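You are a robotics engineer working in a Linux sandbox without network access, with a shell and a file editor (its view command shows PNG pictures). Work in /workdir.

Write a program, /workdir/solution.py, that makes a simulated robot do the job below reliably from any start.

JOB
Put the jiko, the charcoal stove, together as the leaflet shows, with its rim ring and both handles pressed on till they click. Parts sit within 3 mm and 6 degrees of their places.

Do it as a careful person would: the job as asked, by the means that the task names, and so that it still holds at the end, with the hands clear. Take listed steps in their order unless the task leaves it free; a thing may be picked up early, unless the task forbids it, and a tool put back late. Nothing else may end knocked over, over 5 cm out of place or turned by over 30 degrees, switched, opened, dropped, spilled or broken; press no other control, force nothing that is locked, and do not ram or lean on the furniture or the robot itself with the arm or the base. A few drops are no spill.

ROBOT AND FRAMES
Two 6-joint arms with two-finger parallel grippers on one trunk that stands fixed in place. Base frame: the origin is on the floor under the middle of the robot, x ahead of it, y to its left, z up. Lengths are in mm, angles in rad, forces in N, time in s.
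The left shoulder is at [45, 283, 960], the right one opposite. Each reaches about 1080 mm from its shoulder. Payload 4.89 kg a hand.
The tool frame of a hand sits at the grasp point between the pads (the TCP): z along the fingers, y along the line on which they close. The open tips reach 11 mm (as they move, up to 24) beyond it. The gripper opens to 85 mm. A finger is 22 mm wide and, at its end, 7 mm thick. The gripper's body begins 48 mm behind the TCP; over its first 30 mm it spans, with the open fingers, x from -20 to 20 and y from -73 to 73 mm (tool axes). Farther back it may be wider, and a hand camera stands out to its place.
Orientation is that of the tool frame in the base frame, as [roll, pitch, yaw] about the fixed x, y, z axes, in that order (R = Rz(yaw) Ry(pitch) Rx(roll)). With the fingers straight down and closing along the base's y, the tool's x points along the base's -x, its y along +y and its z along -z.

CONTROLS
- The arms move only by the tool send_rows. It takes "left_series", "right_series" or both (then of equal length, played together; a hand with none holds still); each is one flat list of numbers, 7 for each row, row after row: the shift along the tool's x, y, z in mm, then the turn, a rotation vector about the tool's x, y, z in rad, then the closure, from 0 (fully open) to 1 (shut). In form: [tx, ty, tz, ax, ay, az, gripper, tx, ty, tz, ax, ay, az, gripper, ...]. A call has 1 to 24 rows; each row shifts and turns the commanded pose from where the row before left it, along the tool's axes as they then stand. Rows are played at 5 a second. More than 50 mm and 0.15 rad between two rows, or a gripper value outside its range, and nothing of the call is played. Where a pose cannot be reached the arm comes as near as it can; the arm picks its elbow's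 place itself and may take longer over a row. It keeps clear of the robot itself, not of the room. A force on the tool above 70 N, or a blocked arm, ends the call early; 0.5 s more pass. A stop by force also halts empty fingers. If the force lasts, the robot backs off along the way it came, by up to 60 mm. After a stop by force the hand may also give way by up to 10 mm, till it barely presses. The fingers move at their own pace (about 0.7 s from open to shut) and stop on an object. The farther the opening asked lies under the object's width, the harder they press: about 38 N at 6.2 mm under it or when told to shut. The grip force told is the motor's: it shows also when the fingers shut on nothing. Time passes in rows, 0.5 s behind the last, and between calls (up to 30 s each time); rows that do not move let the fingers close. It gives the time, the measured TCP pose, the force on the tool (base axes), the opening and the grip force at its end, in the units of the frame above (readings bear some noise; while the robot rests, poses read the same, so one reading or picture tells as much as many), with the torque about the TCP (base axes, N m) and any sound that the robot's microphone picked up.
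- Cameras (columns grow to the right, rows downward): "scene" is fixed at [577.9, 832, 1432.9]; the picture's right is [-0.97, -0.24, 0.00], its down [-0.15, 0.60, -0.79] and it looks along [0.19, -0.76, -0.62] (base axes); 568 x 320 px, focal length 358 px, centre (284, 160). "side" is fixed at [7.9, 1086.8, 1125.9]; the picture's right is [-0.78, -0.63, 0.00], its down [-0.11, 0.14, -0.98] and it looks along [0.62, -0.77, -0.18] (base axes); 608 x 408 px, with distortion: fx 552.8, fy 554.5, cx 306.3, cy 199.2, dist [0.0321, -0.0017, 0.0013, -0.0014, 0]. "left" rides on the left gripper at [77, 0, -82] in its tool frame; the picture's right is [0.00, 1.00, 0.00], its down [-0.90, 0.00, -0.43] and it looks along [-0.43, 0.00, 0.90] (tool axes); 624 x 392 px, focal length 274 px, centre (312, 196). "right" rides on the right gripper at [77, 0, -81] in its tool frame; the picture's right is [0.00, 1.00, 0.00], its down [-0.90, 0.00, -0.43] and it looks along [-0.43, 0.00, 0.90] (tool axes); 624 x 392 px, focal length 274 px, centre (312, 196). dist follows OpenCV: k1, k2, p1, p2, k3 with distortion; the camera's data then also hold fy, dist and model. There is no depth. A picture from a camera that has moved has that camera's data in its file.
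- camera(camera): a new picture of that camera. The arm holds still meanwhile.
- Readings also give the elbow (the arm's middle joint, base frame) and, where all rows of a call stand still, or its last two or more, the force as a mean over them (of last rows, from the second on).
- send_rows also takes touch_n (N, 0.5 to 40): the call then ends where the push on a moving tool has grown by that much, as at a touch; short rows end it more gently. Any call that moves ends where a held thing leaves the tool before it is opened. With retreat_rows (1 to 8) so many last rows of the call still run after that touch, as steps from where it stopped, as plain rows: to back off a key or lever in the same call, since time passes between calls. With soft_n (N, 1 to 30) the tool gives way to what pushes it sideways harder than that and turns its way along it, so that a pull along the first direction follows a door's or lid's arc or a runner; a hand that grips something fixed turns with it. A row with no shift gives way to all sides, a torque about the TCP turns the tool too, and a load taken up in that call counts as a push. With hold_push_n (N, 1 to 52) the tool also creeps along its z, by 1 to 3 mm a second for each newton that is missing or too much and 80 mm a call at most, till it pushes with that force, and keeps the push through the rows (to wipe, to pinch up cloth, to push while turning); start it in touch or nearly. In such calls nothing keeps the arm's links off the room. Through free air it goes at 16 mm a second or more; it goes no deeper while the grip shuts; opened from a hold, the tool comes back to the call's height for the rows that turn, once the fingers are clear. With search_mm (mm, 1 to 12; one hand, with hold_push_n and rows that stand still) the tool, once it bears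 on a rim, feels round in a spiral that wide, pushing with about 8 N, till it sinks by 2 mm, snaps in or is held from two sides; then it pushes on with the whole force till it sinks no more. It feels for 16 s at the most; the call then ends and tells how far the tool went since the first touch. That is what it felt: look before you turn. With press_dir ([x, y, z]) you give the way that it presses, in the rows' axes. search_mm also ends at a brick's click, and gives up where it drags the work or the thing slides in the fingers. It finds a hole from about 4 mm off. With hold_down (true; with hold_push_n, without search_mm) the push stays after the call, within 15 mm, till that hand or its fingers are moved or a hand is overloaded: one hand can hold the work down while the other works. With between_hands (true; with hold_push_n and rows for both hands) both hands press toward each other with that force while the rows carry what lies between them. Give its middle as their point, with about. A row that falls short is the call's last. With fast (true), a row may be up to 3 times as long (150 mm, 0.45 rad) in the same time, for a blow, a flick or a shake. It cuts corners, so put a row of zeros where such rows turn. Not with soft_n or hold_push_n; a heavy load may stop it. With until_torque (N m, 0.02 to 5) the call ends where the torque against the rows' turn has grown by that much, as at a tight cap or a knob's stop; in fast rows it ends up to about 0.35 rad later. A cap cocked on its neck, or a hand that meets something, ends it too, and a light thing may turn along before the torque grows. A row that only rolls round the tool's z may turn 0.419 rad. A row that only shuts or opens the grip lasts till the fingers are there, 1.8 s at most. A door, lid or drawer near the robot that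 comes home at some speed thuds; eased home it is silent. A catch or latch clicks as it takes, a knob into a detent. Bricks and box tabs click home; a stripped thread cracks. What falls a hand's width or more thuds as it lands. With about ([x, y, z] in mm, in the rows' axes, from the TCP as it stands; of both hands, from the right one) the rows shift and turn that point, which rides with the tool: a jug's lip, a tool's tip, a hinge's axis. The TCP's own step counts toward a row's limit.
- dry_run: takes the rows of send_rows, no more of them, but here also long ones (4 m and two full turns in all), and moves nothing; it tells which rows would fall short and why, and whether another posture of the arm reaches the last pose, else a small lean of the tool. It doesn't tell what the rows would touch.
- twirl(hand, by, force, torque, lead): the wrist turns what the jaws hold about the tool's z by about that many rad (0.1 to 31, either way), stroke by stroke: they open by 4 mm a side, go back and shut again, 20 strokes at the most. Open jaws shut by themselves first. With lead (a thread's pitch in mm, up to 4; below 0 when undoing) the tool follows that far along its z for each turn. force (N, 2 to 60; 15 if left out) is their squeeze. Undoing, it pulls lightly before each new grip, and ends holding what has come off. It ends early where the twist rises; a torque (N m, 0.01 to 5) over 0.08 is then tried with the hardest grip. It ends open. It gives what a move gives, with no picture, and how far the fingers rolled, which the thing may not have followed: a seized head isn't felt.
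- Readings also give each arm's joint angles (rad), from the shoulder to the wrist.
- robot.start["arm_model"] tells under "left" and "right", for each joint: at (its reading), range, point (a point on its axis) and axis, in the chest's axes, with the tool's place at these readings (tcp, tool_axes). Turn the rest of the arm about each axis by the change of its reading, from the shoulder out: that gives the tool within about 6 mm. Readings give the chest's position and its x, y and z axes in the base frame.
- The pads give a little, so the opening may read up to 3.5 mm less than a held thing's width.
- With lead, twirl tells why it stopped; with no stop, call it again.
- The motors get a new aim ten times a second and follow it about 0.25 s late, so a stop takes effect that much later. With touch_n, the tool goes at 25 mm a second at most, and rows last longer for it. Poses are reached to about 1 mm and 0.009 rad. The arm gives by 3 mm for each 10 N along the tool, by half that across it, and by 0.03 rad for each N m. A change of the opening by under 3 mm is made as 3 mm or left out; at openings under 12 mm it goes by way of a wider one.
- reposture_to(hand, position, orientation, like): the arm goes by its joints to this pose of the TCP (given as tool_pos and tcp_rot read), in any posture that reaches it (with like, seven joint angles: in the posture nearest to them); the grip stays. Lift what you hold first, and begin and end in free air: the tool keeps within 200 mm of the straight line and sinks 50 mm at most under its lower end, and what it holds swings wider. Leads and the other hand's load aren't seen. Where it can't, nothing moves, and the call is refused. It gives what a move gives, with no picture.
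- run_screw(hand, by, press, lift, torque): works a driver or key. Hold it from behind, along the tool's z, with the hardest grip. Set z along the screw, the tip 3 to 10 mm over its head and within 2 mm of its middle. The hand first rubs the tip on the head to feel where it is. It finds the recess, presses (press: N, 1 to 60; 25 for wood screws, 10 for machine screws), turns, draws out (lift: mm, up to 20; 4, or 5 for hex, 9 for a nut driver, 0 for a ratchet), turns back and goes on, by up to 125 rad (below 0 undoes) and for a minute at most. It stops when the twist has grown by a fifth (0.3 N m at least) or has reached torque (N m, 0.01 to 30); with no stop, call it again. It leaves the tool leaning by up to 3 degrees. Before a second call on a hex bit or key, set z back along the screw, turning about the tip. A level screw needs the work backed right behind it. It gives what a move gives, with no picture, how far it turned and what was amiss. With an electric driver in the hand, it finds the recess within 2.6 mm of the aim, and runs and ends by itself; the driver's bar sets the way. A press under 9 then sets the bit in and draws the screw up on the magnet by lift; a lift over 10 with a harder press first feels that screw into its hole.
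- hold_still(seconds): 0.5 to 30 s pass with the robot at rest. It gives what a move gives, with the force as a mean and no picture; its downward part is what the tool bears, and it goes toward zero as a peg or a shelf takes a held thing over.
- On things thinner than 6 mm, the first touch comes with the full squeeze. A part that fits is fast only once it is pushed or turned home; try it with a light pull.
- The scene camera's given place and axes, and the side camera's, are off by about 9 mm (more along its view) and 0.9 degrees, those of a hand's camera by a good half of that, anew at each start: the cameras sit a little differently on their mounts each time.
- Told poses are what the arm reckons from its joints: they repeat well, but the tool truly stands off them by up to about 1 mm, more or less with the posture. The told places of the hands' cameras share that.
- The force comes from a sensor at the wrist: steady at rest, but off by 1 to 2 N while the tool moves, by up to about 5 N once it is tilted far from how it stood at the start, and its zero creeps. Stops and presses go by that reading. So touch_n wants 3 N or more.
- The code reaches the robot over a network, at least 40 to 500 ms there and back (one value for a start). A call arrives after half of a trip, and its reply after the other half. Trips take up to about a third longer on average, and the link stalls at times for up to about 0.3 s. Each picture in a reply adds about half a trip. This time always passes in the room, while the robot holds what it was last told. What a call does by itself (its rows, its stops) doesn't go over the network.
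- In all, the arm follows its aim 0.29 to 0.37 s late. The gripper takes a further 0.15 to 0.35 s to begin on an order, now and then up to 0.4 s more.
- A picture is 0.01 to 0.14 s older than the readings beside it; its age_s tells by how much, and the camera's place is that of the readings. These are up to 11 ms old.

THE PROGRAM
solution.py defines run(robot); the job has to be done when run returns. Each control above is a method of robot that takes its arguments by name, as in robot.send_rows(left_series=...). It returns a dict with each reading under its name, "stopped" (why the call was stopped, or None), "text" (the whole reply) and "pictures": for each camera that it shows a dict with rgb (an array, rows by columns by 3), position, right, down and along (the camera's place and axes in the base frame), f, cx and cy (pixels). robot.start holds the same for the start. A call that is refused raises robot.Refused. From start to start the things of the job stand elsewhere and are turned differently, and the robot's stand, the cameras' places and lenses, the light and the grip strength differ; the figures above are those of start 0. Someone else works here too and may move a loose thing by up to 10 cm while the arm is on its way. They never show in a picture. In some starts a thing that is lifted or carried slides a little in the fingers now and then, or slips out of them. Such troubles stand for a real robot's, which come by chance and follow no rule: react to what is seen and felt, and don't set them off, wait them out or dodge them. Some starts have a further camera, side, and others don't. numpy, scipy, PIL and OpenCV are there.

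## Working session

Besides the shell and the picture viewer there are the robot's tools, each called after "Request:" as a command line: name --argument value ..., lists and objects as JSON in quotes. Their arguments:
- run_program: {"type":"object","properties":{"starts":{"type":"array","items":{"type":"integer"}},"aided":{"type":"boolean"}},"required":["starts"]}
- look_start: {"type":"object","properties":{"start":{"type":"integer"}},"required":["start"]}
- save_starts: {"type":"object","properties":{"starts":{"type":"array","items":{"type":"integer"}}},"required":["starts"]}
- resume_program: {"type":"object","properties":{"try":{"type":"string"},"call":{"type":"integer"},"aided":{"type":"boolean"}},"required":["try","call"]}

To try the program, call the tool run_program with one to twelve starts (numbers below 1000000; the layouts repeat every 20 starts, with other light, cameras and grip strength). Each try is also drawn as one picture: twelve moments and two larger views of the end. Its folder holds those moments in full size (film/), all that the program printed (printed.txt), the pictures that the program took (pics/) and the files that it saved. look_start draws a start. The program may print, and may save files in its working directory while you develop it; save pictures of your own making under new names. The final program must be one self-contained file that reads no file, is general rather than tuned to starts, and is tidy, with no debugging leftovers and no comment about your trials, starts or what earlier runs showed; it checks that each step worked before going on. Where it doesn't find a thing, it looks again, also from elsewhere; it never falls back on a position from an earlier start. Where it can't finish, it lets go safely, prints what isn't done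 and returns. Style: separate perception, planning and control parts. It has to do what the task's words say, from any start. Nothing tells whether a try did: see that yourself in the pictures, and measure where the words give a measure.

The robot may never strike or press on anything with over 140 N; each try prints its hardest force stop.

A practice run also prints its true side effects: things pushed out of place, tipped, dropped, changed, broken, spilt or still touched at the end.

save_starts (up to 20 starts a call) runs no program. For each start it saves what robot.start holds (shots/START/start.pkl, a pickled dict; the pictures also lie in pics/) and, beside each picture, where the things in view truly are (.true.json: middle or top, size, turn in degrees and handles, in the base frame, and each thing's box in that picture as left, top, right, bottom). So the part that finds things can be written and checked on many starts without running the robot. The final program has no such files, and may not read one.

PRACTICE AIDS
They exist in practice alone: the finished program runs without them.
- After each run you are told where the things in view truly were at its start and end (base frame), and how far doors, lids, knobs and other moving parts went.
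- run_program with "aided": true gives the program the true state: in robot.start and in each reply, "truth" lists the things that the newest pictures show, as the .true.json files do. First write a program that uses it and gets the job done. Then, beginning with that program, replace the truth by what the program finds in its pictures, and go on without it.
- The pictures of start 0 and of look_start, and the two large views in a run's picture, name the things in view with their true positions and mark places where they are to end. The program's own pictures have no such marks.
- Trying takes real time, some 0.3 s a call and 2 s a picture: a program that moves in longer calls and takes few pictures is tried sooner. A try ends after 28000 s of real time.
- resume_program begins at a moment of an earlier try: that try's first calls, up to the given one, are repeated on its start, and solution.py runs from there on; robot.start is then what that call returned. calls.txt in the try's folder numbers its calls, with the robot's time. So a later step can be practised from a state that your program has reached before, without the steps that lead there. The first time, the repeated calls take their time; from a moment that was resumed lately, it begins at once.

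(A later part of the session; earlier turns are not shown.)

```bash
cd /workdir && cat src/50_planning.py
```

```text
# =====================================================================================
# Planning: free paths, viewpoints, grips and hand-overs
# =====================================================================================

class Obstacles:
    """What one arm has to keep clear of: the table, the far side of the work area, things and the other arm.

    without: things to leave out (with the body, all that is on it);
    partner: the poses of the other arm's tool, if not the one that it has now.
    """

    def __init__(self, world, arm, without=(), partner=None):
        self.world, self.arm, self.table, self.far = world, arm, world.table, world.far
        other = world.other(arm)
        without = [arm.load, *without, *(world.seated() if world.body in without else ())]
        things = [(thing.kind.shape, thing.pose) for thing in world.besides(*without)]
        limbs = [placed for tool in ([other.pose] if partner is None else partner) for placed in other.shapes(tool)]
        loads = [(other.load.kind.shape, tool @ other.hold) for tool in partner or () if other.load is not None]
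        self.opaque = things + limbs
        self.placed = [(shape, inv(place), extra) for group, extra in ((things, 0.0), (limbs, 6.0), (loads, 0.0)) for shape, place in group]
        self.centres = np.array([apply(place, shape.middle) for shape, place in things + limbs + loads])
        self.radii = np.array([shape.radius for shape, _, _ in self.placed])

    def distance(self, points, far=24.0):
        flat = points.reshape(-1, 3)
        height = flat[:, 2] - self.table
        d = np.minimum(np.minimum(height, np.maximum(self.far - flat[:, 0], height - 300)), far)
        for i, near in within(self.centres, self.radii + far, flat):
            shape, back, extra = self.placed[i]
            d[near] = np.minimum(d[near], shape.distance(apply(back, flat[near]), far + extra) - extra)
        return d.reshape(points.shape[:-1])

    def clearance(self, poses, width=None, carried=None, every=1):
        """For each tool pose, the smallest gap left by the hand, the carried points and the links.

        With `every` above one, only so many of the points are tried: a quick upper bound.
        """
        poses = np.reshape(poses, (-1, 4, 4))
        points = hand_points(round(self.arm.width if width is None else width))
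        if carried is not None:
            points = np.concatenate([points, carried])
        centres, radii = self.arm.balls(poses)
        return np.minimum(self.distance(apply_each(poses, points[::every])).min(axis=1),
                          (self.distance(centres, radii.max() + 34.0) - radii - 10).min(axis=1))


def arms_apart(world, arm, poses, partner=None, width=None):
    """The smallest gap between the arm at these tool poses and the other arm."""
    obstacles = Obstacles(world, arm, world.things, partner)
    obstacles.table = -np.inf
    return obstacles.clearance(poses, width, carried_points(arm)).min()


def carried_points(arm):
    return None if arm.load is None else apply(arm.hold, arm.load.kind.shape.skin(8)[0])


def leg_length(a, b):
    """A length (mm) for a move between two sets of arm coordinates; a radian counts as 250 mm."""
    return np.hypot(np.linalg.norm(b[..., :3] - a[..., :3], axis=-1), 250 * np.linalg.norm(b[..., 3:] - a[..., 3:], axis=-1))


def leg_rows(arm, a, b, step):
    """The tool poses, one a row, of a leg that starts and ends gently."""
    for count in itertools.count(max(1, int(leg_length(a, b) / step))):
        pace = np.minimum(np.minimum(np.arange(count), np.arange(count)[::-1]) * 0.35 + 0.3, 1)
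        poses = arm.tool_poses(a + np.outer(np.r_[0, np.cumsum(pace)] / pace.sum(), b - a))
        if (np.array([gap(p, q) for p, q in zip(poses, poses[1:])]) <= (step, step / 6)).all():
            return list(poses[1:])


def plan_route(obstacles, goal, margin=14.0):
    """A free path of the arm from where it is to the goal, as tool poses, or None."""
    arm = obstacles.arm
    carried = carried_points(arm)
    start, end = arm.coordinates([arm.pose, goal])
    room = obstacles.clearance([arm.pose, goal], carried=carried) - 1.5
    least_slack = min(arm.slack([arm.pose, goal]).min(), 0) - 0.04

    def over_table(poses):
        return obstacles.world.margin(apply_each(np.array(poses), carried).mean(axis=1)).min()

    def free(a, b):
        line = np.linspace(a, b, int(leg_length(a, b) / 16) + 2)
        poses = arm.tool_poses(line)
        if arm.slack(poses).min() < least_slack:
            return False
        if carried is not None and over_table(poses) < min(over_table([arm.pose, goal]), 80) - 30:
            return False
        needed = np.minimum(np.minimum(room[0] + 0.1 * leg_length(line, start), room[1] + 0.1 * leg_length(line, end)), margin)
        return all((obstacles.clearance(poses, carried=carried, every=every) >= needed).all() for every in (12, 1))

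    def lifted(point, height, back):
        inward = unit((arm.SHOULDER * arm.mirror.diagonal()[:3] - point[:3]) * [1, 1, 0])
        return np.r_[point[:3] + back * inward + max(0.0, height - point[2]) * Z, point[3:]]

    def detours():
        yield []
        for height, back in itertools.product(obstacles.table + np.array([130, 190, 250, 310, 380]), (0, 70)):
            a, b = lifted(start, height, back), lifted(end, height, back)
            yield from ([a], [b], [a, b])
        dice = np.random.default_rng(0)
        for _ in range(120):
            height = obstacles.table + dice.uniform(200, 420)
            a, b = lifted(start, height, dice.uniform(0, 120)), lifted(end, height, dice.uniform(0, 120))
            middle = a + dice.uniform(0, 1, 6) * (b - a) + np.r_[dice.normal(0, (70, 110, 30)), dice.normal(0, 0.2, 3)]
            yield [a, middle, b][dice.integers(2):2 + dice.integers(2)]

    for vias in detours():
        legs = [(a, b) for a, b in zip([start, *vias], [*vias, end]) if leg_length(a, b) > 0.01]
        if all(free(a, b) for a, b in legs):
            return [p for a, b in legs for p in leg_rows(arm, a, b, 46 if arm.load is None else 32)] or [goal]
    return None


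def plan_view(world, arm, targets, distance, earlier=(), elevations=(80, 60, 42), side=None, partner=None):
    """A path to a pose from which the hand's camera sees the target points.

    The view differs from the `earlier` directions of view; `side`, if given, is the level
    direction along which, either way, it should look if it can. Returns None if there is none.
    """
    obstacles = Obstacles(world, arm, partner=partner)
    centre = targets.mean(axis=0)
    aim = turn(X, -9) @ inv(arm.mount)  # puts the target above the fingers in the picture
    choices = list(itertools.product((1.0, 1.3), elevations, range(0, 360, 20), range(0, 360, 45)))
    directions = np.array([-heading(azimuth) * np.cos(np.radians(up)) - Z * np.sin(np.radians(up))
                           for _, up, azimuth, _ in choices])
    poses = np.array([frame(centre - along * distance * scale, along, heading(azimuth + 90)) @ turn(Z, roll) @ aim
                      for (scale, _, azimuth, roll), along in zip(choices, directions)])
    cost = leg_length(arm.coordinates(poses), arm.coordinates(arm.pose)) + 800 * np.array([c[0] for c in choices])
    for along in earlier:
        cost += 25 * np.maximum(0, 55 - np.degrees(np.arccos(np.clip(directions @ along, -1, 1))))
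    if side is not None:
        cost -= 900 * np.abs(directions @ side)
    order = np.argsort(cost)
    order = order[arm.slack(poses[order]) > 0.03]
    batches = (order[begin:begin + 30] for begin in range(0, len(order), 30))
    found = []
    for i in (i for batch in batches for i in batch[obstacles.clearance(poses[batch], every=12) > 18]):
        if found and (cost[i] > min(found)[0] and len(found) >= 6 or len(found) >= 100):
            break
        if obstacles.clearance(poses[i])[0] > 18:
            eye = (poses[i] @ arm.mount)[:3, 3]
            seen = unblocked(obstacles.opaque, eye, targets, 12.0).mean()
            found.append((cost[i] + 2500 * (1 - seen), i))
    for _, i in sorted(found)[:4]:
        path = plan_route(obstacles, poses[i])
        if path:
            return path
    return None


def survey_poses(arm, seed):
    """Tool poses from which one hand's camera sees its half of the table from all sides; a seed varies them."""
    poses, dice = [], np.random.default_rng(seed)
    for eye, target in (((600, 480), (790, 430)), ((740, 720), (790, 330)), ((890, 430), (720, 350)),
                        ((800, 270), (830, -30)), ((580, 160), (850, 20)), ((700, 70), (790, 430))):
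        eye, target = (np.array([x, y * arm.outward, z]) for (x, y), z in ((eye, 1150.0), (target, 760.0)))
        if seed:
            eye, target = eye + dice.uniform(-60, 60, 3) * [1, 1, 0], target + dice.uniform(-120, 120, 3) * [1, 1, 0]
        poses.append(frame(eye, target - eye, np.cross(Z, target - eye)) @ inv(arm.mount))
    return [tool for tool in poses if arm.slack(tool)[0] > 0]


def strain(arm, poses):
    """A cost for each tool pose: endless out of reach, rising with the lean and toward the ends of the ranges."""
    flat = np.reshape(poses, (-1, 4, 4))
    slack = arm.slack(flat)
    cost = np.arccos(np.clip(-flat[:, 2, 2], -1, 1)) + 6 * np.maximum(0.3 - slack, 0)
    return np.where(slack > 0.03, cost, np.inf).reshape(np.shape(poses)[:-2])


def crowding(room, least=1.2, enough=6.0):
    """A cost for the smallest of these gaps."""
    room = np.min(room)
    return 2 * max(enough - room, 0) / enough if room >= least else np.inf


def cheapest(costs, surcharge, tries=600):
    """The least total, and its index, of an array of costs and a surcharge that is slow to work out."""
    best = np.inf, None
    for flat in np.argsort(costs, axis=None)[:tries]:
        index = np.unravel_index(flat, costs.shape)
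        if costs[index] >= best[0]:
            break
        best = min(best, (costs[index] + surcharge(*index), index), key=first)
    return best


class Handling:
    """What it costs one arm to handle a thing with each of some grips.

    The costs of reach come as arrays over the grips; those of room, which take longer, for one grip at a time.
    places: the poses through which the thing is taken, from where it is gripped to where it is let go.
    """

    def __init__(self, world, arm, thing, ways, places):
        self.world, self.arm, self.shape, self.grips, self.places = world, arm, world.whole(thing), ways, np.array(places)
        self.tools = np.array([grip.tool for grip in ways])
        self.obstacles = Obstacles(world, arm, [thing], partner=())
        self.taking_room = functools.cache(self.taking_room)

    def taking(self):
        poses = self.places[:, None] @ self.tools
        poses = np.concatenate([poses, poses[[0, -1]] @ shift(z=-STANDOFF)])
        return strain(self.arm, poses).max(axis=0) + [grip.cost for grip in self.grips]

    def own_room(self, n):
        """The gap between the open hand and the thing itself."""
        grip = self.grips[n]
        points = apply_each(grip.approach(), hand_points(round(grip.opening)))
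        return self.shape.distance(points.reshape(-1, 3)).min() if grip.width else np.inf

    def taking_room(self, n):
        grip, clearance = self.grips[n], self.obstacles.clearance
        cost = crowding(clearance(self.places @ grip.tool, grip.width))
        for place in self.places[[0, -1]][:len(self.places)]:
            cost = cost if np.isinf(cost) else max(cost, crowding(clearance(place @ grip.approach(), grip.opening)))
        return cost if np.isinf(cost) else cost + crowding(self.own_room(n))

    def seating(self, seat):
        """The costs of reach for each grip and each of the seat's poses."""
        poses = (self.world.body.pose @ seat.stations()[[0, -1], None] @ seat.poses)[:, None] @ self.tools[:, None]
        starts = self.arm.coordinates(self.places[0] @ self.tools)[:, None]
        travel = leg_length(starts, self.arm.coordinates(poses[0]).reshape(*poses.shape[1:3], 6)) / 700
        unfit = [[0 if grip.for_seating else np.inf] for grip in self.grips]
        return strain(self.arm, np.concatenate([poses, poses[1:] @ shift(z=-STANDOFF)])).max(axis=0) + travel + unfit

    def seating_room(self, seat, n, m):
        grip, places = self.grips[n], self.world.body.pose @ seat.stations() @ seat.poses[m]
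        cost = crowding(self.obstacles.clearance(places[-1] @ grip.approach(), grip.opening), 0.5)
        if np.isfinite(cost):
            cost = max(cost, crowding(self.obstacles.clearance(places @ grip.tool, grip.width), 0.5))
        blockers = [(seat.kind.shape, np.eye(4)), (fingers_shape(round(grip.width)), grip.tool)]
        return cost + 0.7 * (not unblocked(blockers, (grip.tool @ self.arm.mount)[:3, 3], seat.tip[None], 14.0)[0])

    def best_seating(self, seat, n=0):
        return cheapest(self.seating(seat)[n], functools.partial(self.seating_room, seat, n))


class Fitting:
    """The way of an arm's load into its seat, to the given pose in the body's frame, by the latest measurements."""

    def __init__(self, world, arm, seat, place):
        self.world, self.arm, self.seat, self.place = world, arm, seat, place

    def tool(self, back, above=0.0):
        """The tool's pose with the part this far before its place."""
        return self.world.body.pose @ self.seat.before(back, above) @ self.place @ self.arm.grip.tool

    def course(self):
        """The tool's poses from before the opening till it has let go and drawn back."""
        end = self.tool(self.seat.short)
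        return [self.tool(self.seat.entry + 10), end, end @ shift(z=-STANDOFF)]

    @property
    def tip(self):
        return apply(self.arm.hold, self.seat.tip)

    @property
    def way(self):
        return self.world.body.pose[:3, :3] @ self.seat.way

    @property
    def remaining(self):
        return (apply(self.tool(0), self.tip) - apply(self.arm.pose, self.tip)) @ self.way


def plan_seating(world, arm, seat):
    """The pose, in the body's frame, in which the arm can seat its load as it holds it; or None."""
    index = Handling(world, arm, arm.load, [arm.grip], [arm.load.pose]).best_seating(seat)[1]
    return None if index is None else seat.poses[index]


def plan_pick(world, thing, seat):
    """An arm and a grip with which to seat the part or, failing that, to hand it over; or None."""
    handlings = [Handling(world, arm, thing, thing.kind.grips, [thing.pose]) for arm in world.arms]
    taking = np.array([handling.taking() for handling in handlings])

    def seating_room(a, n, m):
        cost = handlings[a].taking_room(n)
        return cost if np.isinf(cost) else cost + handlings[a].seating_room(seat, n, m)

    index = cheapest(taking[..., None] + [handling.seating(seat) for handling in handlings], seating_room, 3000)[1]
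    if index is not None:
        return world.arms[index[0]], thing.kind.grips[index[1]]
    order = (np.unravel_index(flat, taking.shape) for flat in np.argsort(taking, axis=None)[:np.isfinite(taking).sum()])
    free = ((world.arms[a], thing.kind.grips[n]) for a, n in order if np.isfinite(handlings[a].taking_room(n)))
    return next((choice for choice in itertools.islice(free, 40) if plan_handover(world, *choice, thing, seat)), None)


def plan_handover(world, giver, given, thing, seat):
    """Where to hold out a part that is held with the given grip, and the grip for the other hand; or None."""
    taker = world.other(giver)
    handling = Handling(world, taker, thing, [grip for grip in thing.kind.grips if grip.for_seating], [thing.pose])
    seating = handling.seating(seat)
    spread_of_hands = np.arccos(np.clip(handling.tools[:, :3, 2] @ given.tool[:3, 2], -1, 1))
    costs = seating.min(axis=1) + [grip.cost for grip in handling.grips] + np.abs(spread_of_hands - 1.7)
    meetings = {}

    def surcharge(n):
        grip = handling.grips[n]
        points = apply_each(inv(given.tool) @ grip.approach(), hand_points(round(grip.opening))).reshape(-1, 3)
        cost = crowding(hand_shape(round(given.opening)).distance(points), 3, 10)
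        if np.isfinite(cost):
            cost += crowding(handling.own_room(n))
        if np.isfinite(cost):
            cost += cheapest(seating[n], functools.partial(handling.seating_room, seat, n))[0] - seating[n].min()
        if np.isfinite(cost):
            meetings[n] = plan_meeting(world, thing, {giver: given, taker: grip})
            cost += 0 if meetings[n] is not None else np.inf
        return cost

    index = cheapest(costs, surcharge, 150)[1]
    return None if index is None else (meetings[index[0]], handling.grips[index[0]])


def plan_meeting(world, thing, hands):
    """A pose of the part, low over the table, at which both arms can hold it with their grips; or None."""
    left, right = (hands[arm].tool[:3, 2] for arm in world.arms)
    into_v = inv(frame(thing.kind.shape.middle, right - left, right + left + 1e-3))
    spots = itertools.product(world.top.low[0] + np.array([110, 190]), range(-360, 361, 90), world.table + np.array([130, 200, 280]))
    turns = [turn(Z, yaw) @ turn(Y, pitch) @ turn(X, roll) @ frame((0, 0, 0), Y, -Z) @ into_v
             for yaw, pitch, roll in itertools.product((0, -30, 30), (0, -30, -60), (0, -20, 20))]
    places = (np.array([pose(spot) for spot in spots])[:, None] @ turns).reshape(-1, 4, 4)
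    costs = sum(strain(arm, places[:, None] @ grip.approach()[[0, -1]]).max(axis=1) for arm, grip in hands.items())
    obstacles = {arm: Obstacles(world, arm, [thing], partner=()) for arm in hands}
    skin = thing.kind.shape.skin(8)[0]

    def room(i):
        for arm, grip in hands.items():
            if obstacles[arm].clearance(places[i] @ grip.approach(), grip.opening, apply(inv(grip.tool), skin)).min() < 16:
                return np.inf
        return 0 if links_apart({arm: places[i] @ grip.tool for arm, grip in hands.items()}) > 25 else np.inf

    index = cheapest(costs + (places[:, 2, 3] - world.table) / 100, room, 120)[1]
    return None if index is None else places[index]


def links_apart(tools):
    """The smallest gap between the links of the two arms with their tools at these poses."""
    (a, radii_a), (b, radii_b) = (arm.balls(tool) for arm, tool in tools.items())
    return (cdist(a[0], b[0]) - radii_a[:, None] - radii_b).min()


def plan_hands(world, thing, ways, places, count):
    """Grips, by arm, for one hand or for two on opposite sides that follow a thing through the places; or None."""
    handlings = [Handling(world, arm, thing, ways, places) for arm in world.arms]
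    costs = np.array([handling.taking() for handling in handlings])
    if count == 1:
        index = cheapest(costs, lambda a, n: handlings[a].taking_room(n))[1]
        return None if index is None else {world.arms[index[0]]: ways[index[1]]}
    points = np.array([grip.point[:2] for grip in ways])
    pairs = np.array([(n, m) for n in np.flatnonzero(np.isfinite(costs[0]))
                      for m in np.flatnonzero(np.isfinite(costs[1]) & (np.abs(points + points[n]).max(axis=1) < 1))], int).reshape(-1, 2)

    def room(i):
        n, m = pairs[i]
        cost = handlings[0].taking_room(n) + handlings[1].taking_room(m)
        for place in places if np.isfinite(cost) else ():
            apart = arms_apart(world, world.arms[0], place @ ways[n].approach()[[0, -1]], [place @ ways[m].tool], ways[n].opening)
            cost = max(cost, crowding(apart, 8, 20))
        return cost

    index = cheapest(costs[0, pairs[:, 0]] + costs[1, pairs[:, 1]], room, 3000)[1]
    return None if index is None else {arm: ways[n] for arm, n in zip(world.arms, pairs[index])}


def plan_stand(world):
    """Where the body should stand: near the robot, its mouth toward it and room all round. None if it does."""
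    body = world.body
    obstacles = Obstacles(world, world.arms[0], [body], partner=())
    obstacles.table = -np.inf
    runway = Shape(box(-45, 45, -300, -105, 4, 60)).skin(15)[0]
    points = np.concatenate([BODY_SHAPE.skin(15)[0], runway])

    def distance_cost(place):
        return (abs(place[0, 3] - world.top.low[0] - 215) + 0.4 * abs(place[1, 3])
                + 2 * max(abs(wrap(bearing(place[:3, 0]) + 90)) - 8, 0))

    def room_cost(place):
        room = obstacles.distance(apply(place, points), 60.0).min()
        return 2 * (60 - room) if room > 8 else np.inf

    places = [shift(world.top.low[0] + x, y, world.table) @ turn(Z, -90)
              for x in range(190, 320, 25) for y in range(-220, 221, 20)]
    cost, index = cheapest(np.array([distance_cost(place) for place in places]), lambda i: room_cost(places[i]))
    return None if distance_cost(body.pose) + room_cost(body.pose) <= cost + 40 else places[index[0]]


def plan_carry(world, goal):
    """Poses that take the body to the goal, or as far toward it as one grip allows, and the two grips; or None."""
    start = world.body.pose
    obstacles = Obstacles(world, world.arms[0], [world.body], partner=())
    obstacles.table = -np.inf
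    skin = BODY_SHAPE.skin(15)[0]
    rotation = wrap(bearing(goal[:3, 0]) - bearing(start[:3, 0]))
    for most, share in itertools.product((100, 65, 45, 25, 0), (1.0, 0.5)):
        degrees, move = np.clip(rotation, -most, most), share * (goal[:3, 3] - start[:3, 3])
        count = int(max(abs(degrees) / 4, np.linalg.norm(move) / 10)) + 2
        places = np.array([pose(s * move) @ start @ turn(Z, s * degrees) for s in np.linspace(0, 1, count)])
        room = obstacles.distance(apply_each(places, skin)).min(axis=1)
        if room.min() > min(room[0] - 1, 5):
            hands = plan_hands(world, world.body, BODY.grips, places[[0, count // 2, -1]], 2)
            if hands:
                return places, hands
    return None


def plan_exit(world, arm):
    """The tool pose to which a part is drawn clear of where it lay: upward, or along itself out of a socket."""
    for seat in SEATS:
        depth = seat.depth(world.on_body(arm.load)) if seat.kind is arm.load.kind else 0
        if depth:
            return pose(world.body.pose[:3, :3] @ seat.before(depth + 15)[:3, 3]) @ arm.pose
    obstacles, carried = Obstacles(world, arm), carried_points(arm)
    exits = [np.array([pose(way * share) @ arm.pose for share in (0.1, 0.2, 0.4, 0.7, 1.0)])
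             for way in (45 * Z, 45 * arm.load.pose[:3, 2], 45 * Z - 25 * arm.pose[:3, 2])]
    merits = [obstacles.clearance(poses, carried=carried).min() - 1.5 * i - 100 * (arm.slack(poses).min() < 0)
              for i, poses in enumerate(exits)]
    return exits[np.argmax(merits)][-1]


def plan_set_down(world, arm):
    """A path that takes the load to just over a free spot of the table, or None."""
    obstacles, carried = Obstacles(world, arm), carried_points(arm)
    lowest = apply(arm.pose, np.concatenate([carried, hand_points(round(arm.width))]))[:, 2].min()
    moves = np.array(list(itertools.product(range(-300, 301, 30), range(-600, 601, 30), [world.table + 25 - lowest], (0, -45, 45, -90, 90))))
    poses = np.array([pose(move[:3]) @ about(arm.load.middle, turn(Z, move[3])) @ arm.pose for move in moves])
    margins = world.margin(apply_each(poses, carried[::len(carried) // 12])).reshape(len(poses), -1).min(axis=1)
    costs = np.where((margins > 50) & (arm.slack(poses) > 0.03), np.linalg.norm(moves[:, [0, 1, 3]], axis=1), np.inf)
    free = (poses[i] for i in np.argsort(costs)[:np.isfinite(costs).sum()] if obstacles.clearance(poses[i], carried=carried)[0] > 14)
    return next(filter(None, (plan_route(obstacles, goal, 8.0) for goal in itertools.islice(free, 0, 40, 10))), None)
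```

```bash
cd /workdir && cat src/70_job.py; cat dev/wrap.py; cat dev/S.sh; cat mk.sh
```

```text
# =====================================================================================
# The job
# =====================================================================================

ATTEMPTS = 10  # for each step


class Job:
    """Works through the leaflet. A step that meets a setback is taken up again from how things then stand."""

    def __init__(self, robot):
        self.driver = Driver(robot)
        self.arms = self.driver.arms
        self.world = World(self.arms)
        self.surveys = itertools.count()

    # ----- moving through free air

    def park(self, arm):
        goal = pose((600, 520 * arm.outward, 1090), DOWN)
        if arm.load is None and gap(arm.pose, goal)[0] > 10:
            path = plan_route(Obstacles(self.world, arm), goal)
            if path:
                self.driver.follow(arm, path)

    def go(self, arm, goal, then=()):
        """Takes the tool to the goal. The other arm makes way if need be, also for the poses that come then."""
        other = self.world.other(arm)
        if arms_apart(self.world, arm, [goal, *then]) < 14:
            self.park(other)
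        path = plan_route(Obstacles(self.world, arm), goal)
        if path is None:
            self.park(other)
            path = plan_route(Obstacles(self.world, arm), goal) or plan_route(Obstacles(self.world, arm), goal, 5.0)
        if path is None:
            raise Setback(f"there is no free way for the {arm.side} arm")
        self.driver.follow(arm, path)

    def back_out(self, arms, distance=STANDOFF):
        self.driver.slide({arm: arm.pose @ shift(z=-distance) for arm in arms}, step=15.0, touch_n=12.0)

    def rise(self):
        """Lifts the hands, with their loads, higher than anything of the job stands."""
        for arm in self.arms:
            lowest = min(arm.pose[2, 3] - 25, np.inf if arm.load is None else arm.load.points(300)[:, 2].min())
            if lowest < self.world.table + 165:
                self.driver.slide({arm: shift(z=self.world.table + 170 - lowest) @ arm.pose}, touch_n=12.0)

    # ----- looking

    def picture(self, arm):
        return Picture(self.driver.photo(arm), arm, self.arms)

    def survey(self):
        """Pictures of the whole table, from other places each time."""
        pictures, seed = [], next(self.surveys)
        for arm in self.arms:
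            for tool in survey_poses(arm, seed):
                self.go(arm, tool)
                pictures.append(self.picture(arm))
        return pictures

    def views(self, targets, distance, count=2):
        """Pictures of the target points from different sides, by the nearer hand that is free."""
        centre = targets.mean(axis=0)
        arms = sorted((arm for arm in self.arms if arm.load is None), key=lambda arm: -arm.outward * centre[1])
        pictures = []
        for _ in range(count):
            earlier = [unit(centre - picture.camera[:3, 3]) for picture in pictures]
            for arm in arms:
                path = plan_view(self.world, arm, targets, distance, earlier)
                if path:
                    self.driver.follow(arm, path)
                    pictures.append(self.picture(arm))
                    break
        if not pictures:
            raise Setback("there is no free place to look from")
        return pictures

    def watch(self, holder, seat, poses, pictures=()):
        """Brings the free hand's camera to see the seat's opening, keeping clear of the holder at the poses.

        It looks from the side or, if there are pictures already, from where they do not.
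        """
        world, arm = self.world, self.world.other(holder)
        targets = apply(world.body.pose @ seat.poses[0], seat.tip + np.outer(seat.entry + np.array([0, 10, 25, 45]), -seat.way))
        earlier = [unit(targets[0] - camera[:3, 3]) for camera in [p.camera for p in pictures] or [holder.pose @ holder.mount]]
        elevations, side = ((70, 50, 30), None) if pictures else ((50, 35, 20), unit(np.cross(earlier[0], Z)))
        path = plan_view(world, arm, targets, 140 + 0.6 * seat.kind.shape.radius, earlier, elevations, side, [holder.pose, *poses])
        if path:
            self.driver.follow(arm, path)

    def find_body(self):
        self.rise()
        for distance in (300, 360):
            if self.world.locate_body(self.views(self.world.body.points(), distance, 3)):
                return
        raise Setback("the body is not to be seen")

    def fetch(self, seat):
        """A loose part for this seat, measured from close by, and the pictures of it. One that lies on the stove comes first."""
        world, kind = self.world, seat.kind
        if not world.loose(kind):
            world.look_for([kind], self.survey())
        if not world.loose(kind):
            raise Setback(f"no {kind.name} is to be seen")
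        thing = min(world.loose(kind), key=lambda thing: (not world.is_over_body(thing), thing.tries,
                                                          np.linalg.norm(thing.middle - world.body.middle)))
        thing.tries += 1
        for _ in range(3):
            believed = thing.middle
            pictures = self.views(thing.points(), 150 + 0.8 * kind.shape.radius)
            if not world.locate(thing, pictures):
                break
            if np.linalg.norm(thing.middle - believed) < 25:
                return thing, pictures
        pictures = self.views(thing.points(), 340, 3)
        world.things.remove(thing)
        world.look_for([kind], pictures, thing.middle, 260.0)
        raise Setback(f"the {kind.name} was not where it was last seen")

    # ----- gripping

    def close_in(self, thing, hands, earlier=()):
        """Grips a thing with the hands (a grip for each arm), after a last look from close by."""
        world, driver = self.world, self.driver
        driver.set_openings({arm: grip.opening for arm, grip in hands.items()})
        self.stand_off(thing, hands)
        pictures = [self.picture(arm) for arm in hands]
        believed = thing.pose
        if not world.track(thing, pictures):
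            raise Setback(f"the {thing.kind.name} has been moved")
        moved = np.linalg.norm(thing.middle - apply(believed, thing.kind.shape.middle))
        if moved > 8:
            raise Setback(f"the {thing.kind.name} has been moved")
        world.move(thing, believed)
        world.refine([thing], [*pictures, *earlier])
        for arm, grip in hands.items():
            driver.settle(arm, thing.pose @ grip.tool @ shift(z=-28))
        driver.slide({arm: thing.pose @ grip.tool for arm, grip in hands.items()}, step=5.0, touch_n=4.5)
        if any(gap(arm.pose, thing.pose @ grip.tool)[0] > 3.5 for arm, grip in hands.items()):
            self.back_out(hands)
            raise Setback(f"a finger met something on its way to the {thing.kind.name}")
        driver.set_openings(dict.fromkeys(hands, 0.0))
        if not all(grip.is_filled(arm.width) and arm.width < grip.width + 5 for arm, grip in hands.items()):
            self.let_go(hands)
            raise Setback(f"the {thing.kind.name} was not gripped as meant")

    def stand_off(self, thing, hands):
        """Brings the hands to where they stand off before their grips."""
        for arm, grip in hands.items():
            self.go(arm, thing.pose @ grip.approach()[-1], thing.pose @ grip.approach())

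    def let_go(self, hands):
        """Opens the hands, a little at first so that what they held settles gently, and draws them back."""
        for arm in hands:
            arm.load = None
        self.driver.set_openings({arm: min(grip.width + 5, grip.opening) for arm, grip in hands.items()})
        self.driver.set_openings({arm: grip.opening for arm, grip in hands.items()})
        self.back_out(hands)

    def take_up(self, arm, thing, grip):
        arm.load, arm.grip = thing, copy.copy(grip)

    def pick(self, seat):
        """Takes up a part for the seat, unless it is found to lie there already."""
        thing, pictures = self.fetch(seat)
        if seat.holds(self.world.on_body(thing)):
            thing.seat = seat
            return
        choice = plan_pick(self.world, thing, seat)
        if choice is None:
            self.stand_body()
            raise Setback(f"no grip reaches the {thing.kind.name}")
        arm, grip = choice
        self.close_in(thing, {arm: grip}, pictures)
        self.take_up(arm, thing, grip)
        if self.driver.slide({arm: plan_exit(self.world, arm)}, step=6.0, touch_n=18.0):
            self.let_go({arm: grip})
            raise Setback(f"the {thing.kind.name} is caught on something")
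        self.world.track(thing, [self.picture(arm)])

    def hand_over(self, giver, seat):
        """Passes the load to the other hand, in a grip with which it can be seated. Gives that arm."""
        thing, given, taker = giver.load, giver.grip, self.world.other(giver)
        plan = plan_handover(self.world, giver, given, thing, seat)
        if plan is None:
            self.set_down(giver)
            raise Setback(f"the {thing.kind.name} can't be seated as it is held")
        place, grip = plan
        self.go(giver, place @ given.tool)
        self.close_in(thing, {taker: grip}, [self.picture(giver)])
        self.take_up(taker, thing, grip)
        self.let_go({giver: given})
        return taker

    def set_down(self, arm):
        """Puts the load on a free spot of the table."""
        path = plan_set_down(self.world, arm)
        if path is None:
            self.park(self.world.other(arm))
            self.driver.slide({arm: plan_exit(self.world, arm)}, step=6.0, touch_n=8.0)
            raise Setback(f"there is no place to put the {arm.load.kind.name} down")
        self.driver.follow(arm, path)
        self.driver.slide({arm: shift(z=-40) @ arm.pose}, step=3.0, touch_n=4.0)
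        self.let_go({arm: arm.grip})

    # ----- the steps

    def read_scene(self):
        world = self.world
        world.read_scene(self.survey())
        if world.body is None:
            raise Setback("the body is not to be seen")
        if any(map(world.missing, PARTS)):
            world.look_for(PARTS, self.survey())

    def stand_body(self):
        """Carries the body, with both hands, to where its mouth faces the robot and all of it is in reach."""
        world = self.world
        for _ in range(6):
            goal = plan_stand(world)
            plan = None if goal is None else plan_carry(world, goal)
            if plan is None:
                return
            places, hands = plan
            self.close_in(world.body, hands)
            places = pose(world.body.pose[:3, 3] - places[0][:3, 3]) @ places
            holds = {arm: inv(places[0]) @ arm.pose for arm in hands}
            lifts = np.r_[2, 5, 8, np.full(len(places) + 1, 11.0)]
            stages = [places[0]] * 3 + [*places, places[-1]]
            self.driver.play({arm: [shift(z=lift) @ place @ hold for lift, place in zip(lifts, stages)] for arm, hold in holds.items()})
            self.driver.slide({arm: shift(z=-11) @ arm.pose for arm in hands}, step=2.5)
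            arm = self.arms[0]
            world.move(world.body, arm.pose @ inv(holds[arm]))
            self.let_go(hands)
            if not world.track(world.body, [self.picture(arm) for arm in hands]):
                self.find_body()

    def measure_load(self, arm, pictures):
        """Measures the held part and the body against each other."""
        world, thing = self.world, arm.load
        if not world.track(world.body, pictures):
            raise Setback("the body has been moved")
        if not world.track(thing, pictures):
            world.locate(thing, [pictures[0], *self.views(thing.points(), 150 + 0.8 * thing.kind.shape.radius)])
            raise Setback(f"the {thing.kind.name} has shifted in the hand")
        world.refine([thing, world.body], pictures)

    def aim(self, fitting):
        """Brings the held part to just before its opening, measured from three sides."""
        arm, seat, other = fitting.arm, fitting.seat, self.world.other(fitting.arm)
        self.go(arm, fitting.tool(seat.entry + 10, seat.hover), fitting.course())
        self.watch(arm, seat, fitting.course())
        self.measure_load(arm, [self.picture(arm), self.picture(other)])
        if np.any(np.greater(gap(arm.pose, fitting.tool(seat.entry + 10, seat.hover)), (15, 8))):
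            raise Setback(f"the {seat.kind.name} has shifted")
        self.driver.settle(arm, fitting.tool(seat.entry + 10), fitting.tip)
        pictures = [self.picture(arm), self.picture(other)]
        self.watch(arm, seat, fitting.course(), pictures)
        self.measure_load(arm, [*pictures, self.picture(other)])
        self.driver.settle(arm, fitting.tool(seat.entry + 4), fitting.tip)

    def insert(self, fitting):
        """Eases the held part into its seat and lets go of it; if it does not go in, draws it out again."""
        driver, arm, seat, thing = self.driver, fitting.arm, fitting.seat, fitting.arm.load

        def advance(distance, **options):
            driver.slide({arm: pose(distance * fitting.way) @ arm.pose}, **options)

        self.aim(fitting)
        free, driver.clicked = arm.force, False
        advance(min(fitting.remaining + 2, 45), step=2.5, touch_n=4.5)
        if seat.play is not None and fitting.remaining > seat.entry - 9:
            driver.push(arm, fitting.way, 8.0, search_mm=4.0)
        for _ in range(4):
            if seat.short + 2 < fitting.remaining < max(seat.entry - 9, 7):
                advance(fitting.remaining + 2, step=4.0, touch_n=6.0, soft_n=2.0)
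        if fitting.remaining > seat.short + 4:
            advance(fitting.remaining - seat.entry - 12, step=6.0, touch_n=15.0)
            raise Setback(f"the {thing.kind.name} did not go in")
        if seat.lift:
            driver.push(arm, fitting.way, 4.0)
            driver.slide({arm: shift(z=-seat.lift) @ arm.pose}, step=1.5, touch_n=3.5)
        if seat.hands == 1:
            driver.press([arm], fitting.way, 28.0)
        driver.relax(arm, free)
        thing.seat = seat
        self.let_go({arm: arm.grip})
        thing.pose, thing.clicked = self.world.body.pose @ fitting.place, bool(seat.presses) and driver.clicked

    def press_home(self, thing):
        """Presses a part with the shut finger tips till it clicks."""
        seat, driver = thing.seat, self.driver
        hands = plan_hands(self.world, thing, seat.presses, [thing.pose], seat.hands)
        if hands is None:
            self.stand_body()
            raise Setback(f"the {thing.kind.name} is out of reach for pressing")
        driver.clicked = False
        driver.set_openings(dict.fromkeys(hands, 0.0))
        self.stand_off(thing, hands)
        for arm, grip in hands.items():
            driver.settle(arm, shift(z=12) @ thing.pose @ grip.tool)
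            driver.slide({arm: shift(z=-18) @ arm.pose}, step=2.5, touch_n=3.5)
        driver.press(list(hands), -Z, 28.0)
        thing.clicked = driver.clicked
        self.back_out(hands)

    def inspect(self, thing, pictures):
        """Whether the pictures show the part in its place."""
        world = self.world
        if not (world.track(world.body, pictures) and world.track(thing, pictures)):
            return False
        world.refine([thing, world.body], pictures)
        return thing.seat.holds(world.on_body(thing))

    def check(self, thing):
        """Makes sure by eye that a part is in its place. One that is not, and has not clicked, counts as loose again."""
        if self.inspect(thing, [self.picture(arm) for arm in self.arms]):
            return
        self.find_body()
        if not self.inspect(thing, self.views(thing.points(), 170 + 0.8 * thing.kind.shape.radius, 3)) and not thing.clicked:
            thing.seat, thing.tries = None, -1
            raise Setback(f"the {thing.kind.name} is not in its place")

    def holder(self):
        return next((arm for arm in self.arms if arm.load is not None), None)

    def fill(self, seat):
        """Takes the step of the leaflet that fills this seat, or what is left of it."""
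        world = self.world
        if world.occupant(seat) is None and self.holder() is None:
            self.pick(seat)
        if world.occupant(seat) is None:
            arm = self.holder()
            place = plan_seating(world, arm, seat)
            if place is None:
                arm = self.hand_over(arm, seat)
                place = plan_seating(world, arm, seat)
            if place is None:
                raise Setback(f"the {seat.kind.name} can't be seated as it is held")
            self.insert(Fitting(world, arm, seat, place))
        thing = world.occupant(seat)
        self.check(thing)
        if seat.presses and not thing.clicked:
            self.press_home(thing)
            self.check(thing)
            if not thing.clicked:
                raise Setback(f"the {thing.kind.name} did not click")

    def review(self):
        """A last look at the stove. A part that only rests in a socket and has since left its place is fitted again."""
        pictures = self.views(self.world.body.points(), 280, 4)
        for seat in SEATS:
            thing = self.world.occupant(seat)
            if seat.play is not None and not seat.presses and (thing is None or not self.inspect(thing, pictures)):
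                self.fill(seat)

    def recover(self):
        """After a setback: gives up a part that has left its hand, and finds the body again if it was lost."""
        for arm in self.arms:
            if arm.load is not None and not arm.grip.is_filled(arm.width):
                thing, arm.load = arm.load, None
                self.world.let_fall(thing)
                self.rise()
        if self.world.body is not None and self.world.body.lost:
            self.find_body()

    def attempt(self, step, *arguments):
        """Tries a step till it works. Gives the last setback if it never does."""
        trouble = None
        for _ in range(ATTEMPTS):
            try:
                if trouble:
                    self.recover()
                return step(*arguments)
            except Setback as setback:
                trouble = setback
        return trouble

    def leave(self, arm):
        if arm.load is not None:
            self.set_down(arm)
        self.park(arm)

    def run(self):
        steps = [("finding the parts", self.read_scene), ("standing the body within reach", self.stand_body),
                 *((f"fitting the {seat.name}", functools.partial(self.fill, seat)) for seat in SEATS),
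                 ("the last look", self.review)]
        for number, (_, step) in enumerate(steps):
            trouble = self.attempt(step)
            if trouble:
                print(f"Not done: {', '.join(name for name, _ in steps[number:])}. Last setback: {trouble}.")
                break
        for arm in sorted(self.arms, key=lambda arm: arm.load is None):
            self.attempt(self.leave, arm)


def run(robot):
    Job(robot).run()


# ---- development wrapper
import pickle,time,glob,os,traceback
np.set_printoptions(precision=1,suppress=True,linewidth=200)
ALLK=[BODY,PAN,LINER,GRATE,RING,REST,HANDLE,*BOARDS]
NAMES=dict(zip(ALLK,['jiko body','ash pan','clay liner','iron grate','rim ring','pot rest','wooden handle','liner board','rim board']))
MID={BODY:(0,6.9,59),PAN:(0,51.5,19),HANDLE:(0,0,-21)}
D=type('D',(),dict(t=0.,calls=0,truth=[],pics=[],log=[],job=None,depth=0,seen={},step=-1))
def say(*a):
    with open('log.txt','a') as f: print(f'[{D.calls:3d} {D.t:5.0f}s cpu{time.process_time():4.0f}]',*a,file=f)
    if 'SETBACK' in str(a[0]): print(D.calls,*a[1:],flush=True)
def terr(th):
    n=NAMES.get(th.kind); c=apply(th.pose,np.array(MID.get(th.kind,th.kind.shape.middle))); ts=[t for t in D.truth if t['name']==n]
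    if not ts: return f'at {c}'
    t=min(ts,key=lambda t:np.linalg.norm(c-t['centre']))
    return f"err {c-t['centre']} yaw {0 if th.kind.is_round else wrap(bearing(th.pose[:3,0])-t['yaw']):.0f} tilt {angle_between(th.pose[:3,2],Z):.0f}/{t['tilt']}"
def snapshot(w):
    return dict(things=[(ALLK.index(t.kind),t.pose,None if t.seat is None else SEATS.index(t.seat),t.clicked) for t in w.things],table=w.table,top=w.top.a,far=w.far,
        arms=[dict(pose=a.pose,width=a.width,closure=a.closure,mount=a.mount,table_colour=a.table_colour,load=w.things.index(a.load) if a.load in w.things else None,grip=dict(vars(a.grip)) if a.grip else None) for a in w.arms])
def restore(w,s):
    w.things=[]
    for k,p,seat,c in s['things']:
        t=Thing(ALLK[k],p); t.seat=None if seat is None else SEATS[seat]; t.clicked=c; w.things.append(t)
    w.body=next((t for t in w.things if t.kind is BODY),None); w.table=s['table']; w.top=Prism([s['top']],-1,0); w.far=s['far']
    for a,d in zip(w.arms,s['arms']):
        vars(a).update(d); a.load=None if d['load'] is None else w.things[d['load']]
        if d['grip']: a.grip=Grip.__new__(Grip); vars(a.grip).update(d['grip'])
class Spy:
    def __init__(s,r): s.r=r; s.start=r.start; s.Refused=r.Refused
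    def __getattr__(s,name):
        def f(**k):
            D.calls+=1; r=getattr(s.r,name)(**k); D.t=r.get('t',D.t)
            if name=='camera':
                D.truth=list({(t['name'],tuple(t['centre'])):t for t in [u for u in D.truth if D.seen.get(id(u),-9)>=D.calls-2]+list(r.get('truth',[]))}.values())
                for t in r.get('truth',[]): D.seen[id(t)]=D.calls
                D.npic=getattr(D,'npic',0)+1
            elif r.get('stopped') or r.get('heard'):
                h=[h for h in('left','right') if h+'_series' in k]
                say('      ',str(r.get('stopped')).replace('the force on the tool changed by as much as was asked; the commanded pose now lies on the row','TOUCH').split("'s line")[0][:160],'| heard',r.get('heard'),*[f"{x[0]} {np.array(r[x+'_tool_pos'])} F{np.array(r[x+'_force'])} w{r[x+'_width']}" for x in h])
            return r
        return f
_pi=Picture.__init__
def _init(s,photo,arm,arms):
    _pi(s,photo,arm,arms); s.id=len(D.pics)
    D.pics.append(dict(n=D.npic,call=D.calls,side=arm.side,arms=[(a.pose,a.width) for a in arms],cam={k:v for k,v in photo.items() if k!='rgb'},truth=D.truth))
Picture.__init__=_init
_acc=World.accept
def _accept(s,thing,tries):
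    old=thing.pose; r=_acc(s,thing,tries); g=gap(old@pose(thing.kind.shape.middle),thing.pose@pose(thing.kind.shape.middle))
    say(f'    see {thing.kind.name:10s}',' '.join(f'{a:.0f}/{b:.2f}' for a,b,_ in tries),f'moved {g[0]:.1f}mm {g[1]:.1f}d',terr(thing)); return r
World.accept=_accept
_add=World.add
def _add2(s,search,found):
    for a,b,t in found: say(f'    found {t.kind.name:10s} {a:.0f}/{b:.2f}',terr(t))
    _add(s,search,found)
World.add=_add2
def logged(name):
    f=getattr(World,name)
    def g(s,*a):
        def enc(x):
            if isinstance(x,Picture): return ('pic',x.id)
            if isinstance(x,Thing): return ('thing',s.things.index(x))
            if isinstance(x,Kind): return ('kind',ALLK.index(x))
            if isinstance(x,(list,tuple)): return [enc(y) for y in x]
            return x
        D.log.append(dict(name=name,call=D.calls,args=enc(a),state=snapshot(s)))
        old=[t.pose for t in a[0]] if name=='refine' else 0
        r=f(s,*a)
        if name=='refine':
            for t,o in zip(a[0],old):
                m=pose(t.kind.shape.middle); g=gap(o@m,t.pose@m); say(f'    fine {t.kind.name:9s} moved {g[0]:.1f}mm {g[1]:.1f}d',terr(t),'SEAT %.1fmm %.1fd'%t.seat.error(s.on_body(t)) if t.seat else '')
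        return r
    setattr(World,name,g)
for _n in 'read_scene look_for locate locate_body track refine'.split(): logged(_n)
def desc(arm,T): return f"{arm.side[0]} {T[:3,3]} lean {angle_between(T[:3,2],-Z):.0f} slack {arm.slack(T)[0]:.2f}"
def save(): pickle.dump(dict(pics=D.pics,log=D.log),open('log.pkl','wb'))
def keep(job): pickle.dump(dict(snapshot(job.world),t=D.t,step=D.step,surveys=1),open(f'state_{D.calls}.pkl','wb')); save()
def traced(cls,name,before=None,after=None):
    f=getattr(cls,name)
    def g(s,*a,**k):
        say(f'  {name}',before(s,*a) if before else '')
        try: r=f(s,*a,**k)
        except Setback as e:
            if not hasattr(e,'told'): e.told=1; say('  SETBACK',e)
            raise
        if after: after(s,r,*a)
        return r
    setattr(cls,name,g)
traced(Job,'close_in',lambda s,t,h,*a:t.kind.name+' '+' | '.join(f'w{g.width:.0f} pt{g.point} '+desc(a,t.pose@g.tool) for a,g in h.items()),lambda s,r,t,h,*a:say('    widths',[a.width for a in h],[np.round(untwist(inv(t.pose@g.tool)@a.pose)[:3],1) for a,g in h.items()]))
traced(Job,'insert',lambda s,f:(keep(s),setattr(D,'fit',f),desc(f.arm,f.tool(0)))[2])
traced(Job,'aim',None,lambda s,r,f:say('    aimed',f.arm.pose[:3,3],'remaining %.1f'%f.remaining))
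traced(Driver,'push',lambda s,a,w,f:f'{f} remaining {D.fit.remaining:.1f}',lambda s,r,a,*k:say(f'    pushed: remaining {D.fit.remaining:.1f}',a.pose[:3,3],a.force))
traced(Job,'hand_over',lambda s,*a:keep(s) or ''); traced(Job,'press_home'); traced(Job,'check'); traced(Job,'set_down'); traced(Job,'find_body'); traced(Job,'survey')
traced(Job,'let_go',lambda s,h:' '.join(f'{a.side[0]} {a.pose[:3,3]} F{a.force} w{a.width}'+(f' remaining {D.fit.remaining:.1f}' if hasattr(D,'fit') and D.fit.arm is a and a.load and a.load.kind is D.fit.seat.kind else '') for a in h))
traced(Job,'fill',lambda s,seat:(setattr(D,'step',SEATS.index(seat)),keep(s),f'======== {seat.kind.name} {SEATS.index(seat)}')[2])
traced(Job,'stand_body',lambda s:(keep(s),'========')[1]); traced(Job,'read_scene')
traced(Driver,'press',None,lambda s,r,*a:say('    clicked',s.clicked)); traced(Job,'review'); traced(Job,'recover')
_run=Job.run
def run(robot):
    D.t=robot.start.get('t',0); state=None
    if D.t>1:
        for f in sorted(glob.glob('/workdir/runs/*/state_*.pkl')):
            s=pickle.load(open(f,'rb'))
            if abs(s['t']-D.t)<6 and all(np.linalg.norm(d['pose'][:3,3]-robot.start[h+'_tool_pos'])<1 for d,h in zip(s['arms'],('left','right'))): state=s; print('resumed from',f)
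    D.job=job=Job(Spy(robot))
    if state:
        restore(job.world,state); job.read_scene=lambda:None; next(job.surveys)
        if state['step']>=0: job.stand_body=lambda:vars(job).pop('stand_body') and None
        fill=job.fill; job.fill=lambda seat:fill(seat) if SEATS.index(seat)>=state['step'] else None
    try: job.run()
    except Exception: traceback.print_exc(); print(traceback.format_exc())
    save(); import resource; say('END rss',resource.getrusage(0).ru_maxrss//1024)
S () 
{ 
    awk -v a=$2 -v b=$3 '{n=substr($0,2,3)+0} n>=a&&n<=b' runs/$1/log.txt | grep -v "see body\|fine body" | cut -c1-190 | sed 's/ cpu *[0-9]*\]/]/; s/stopped in row//; s/the commanded pose is now the measured one//; s/  */ /g'
}
#!/bin/sh
cd /workdir; cat src/*.py > solution.py; [ "$1" = final ] || cat dev/wrap.py >> solution.py; python -m py_compile solution.py
```

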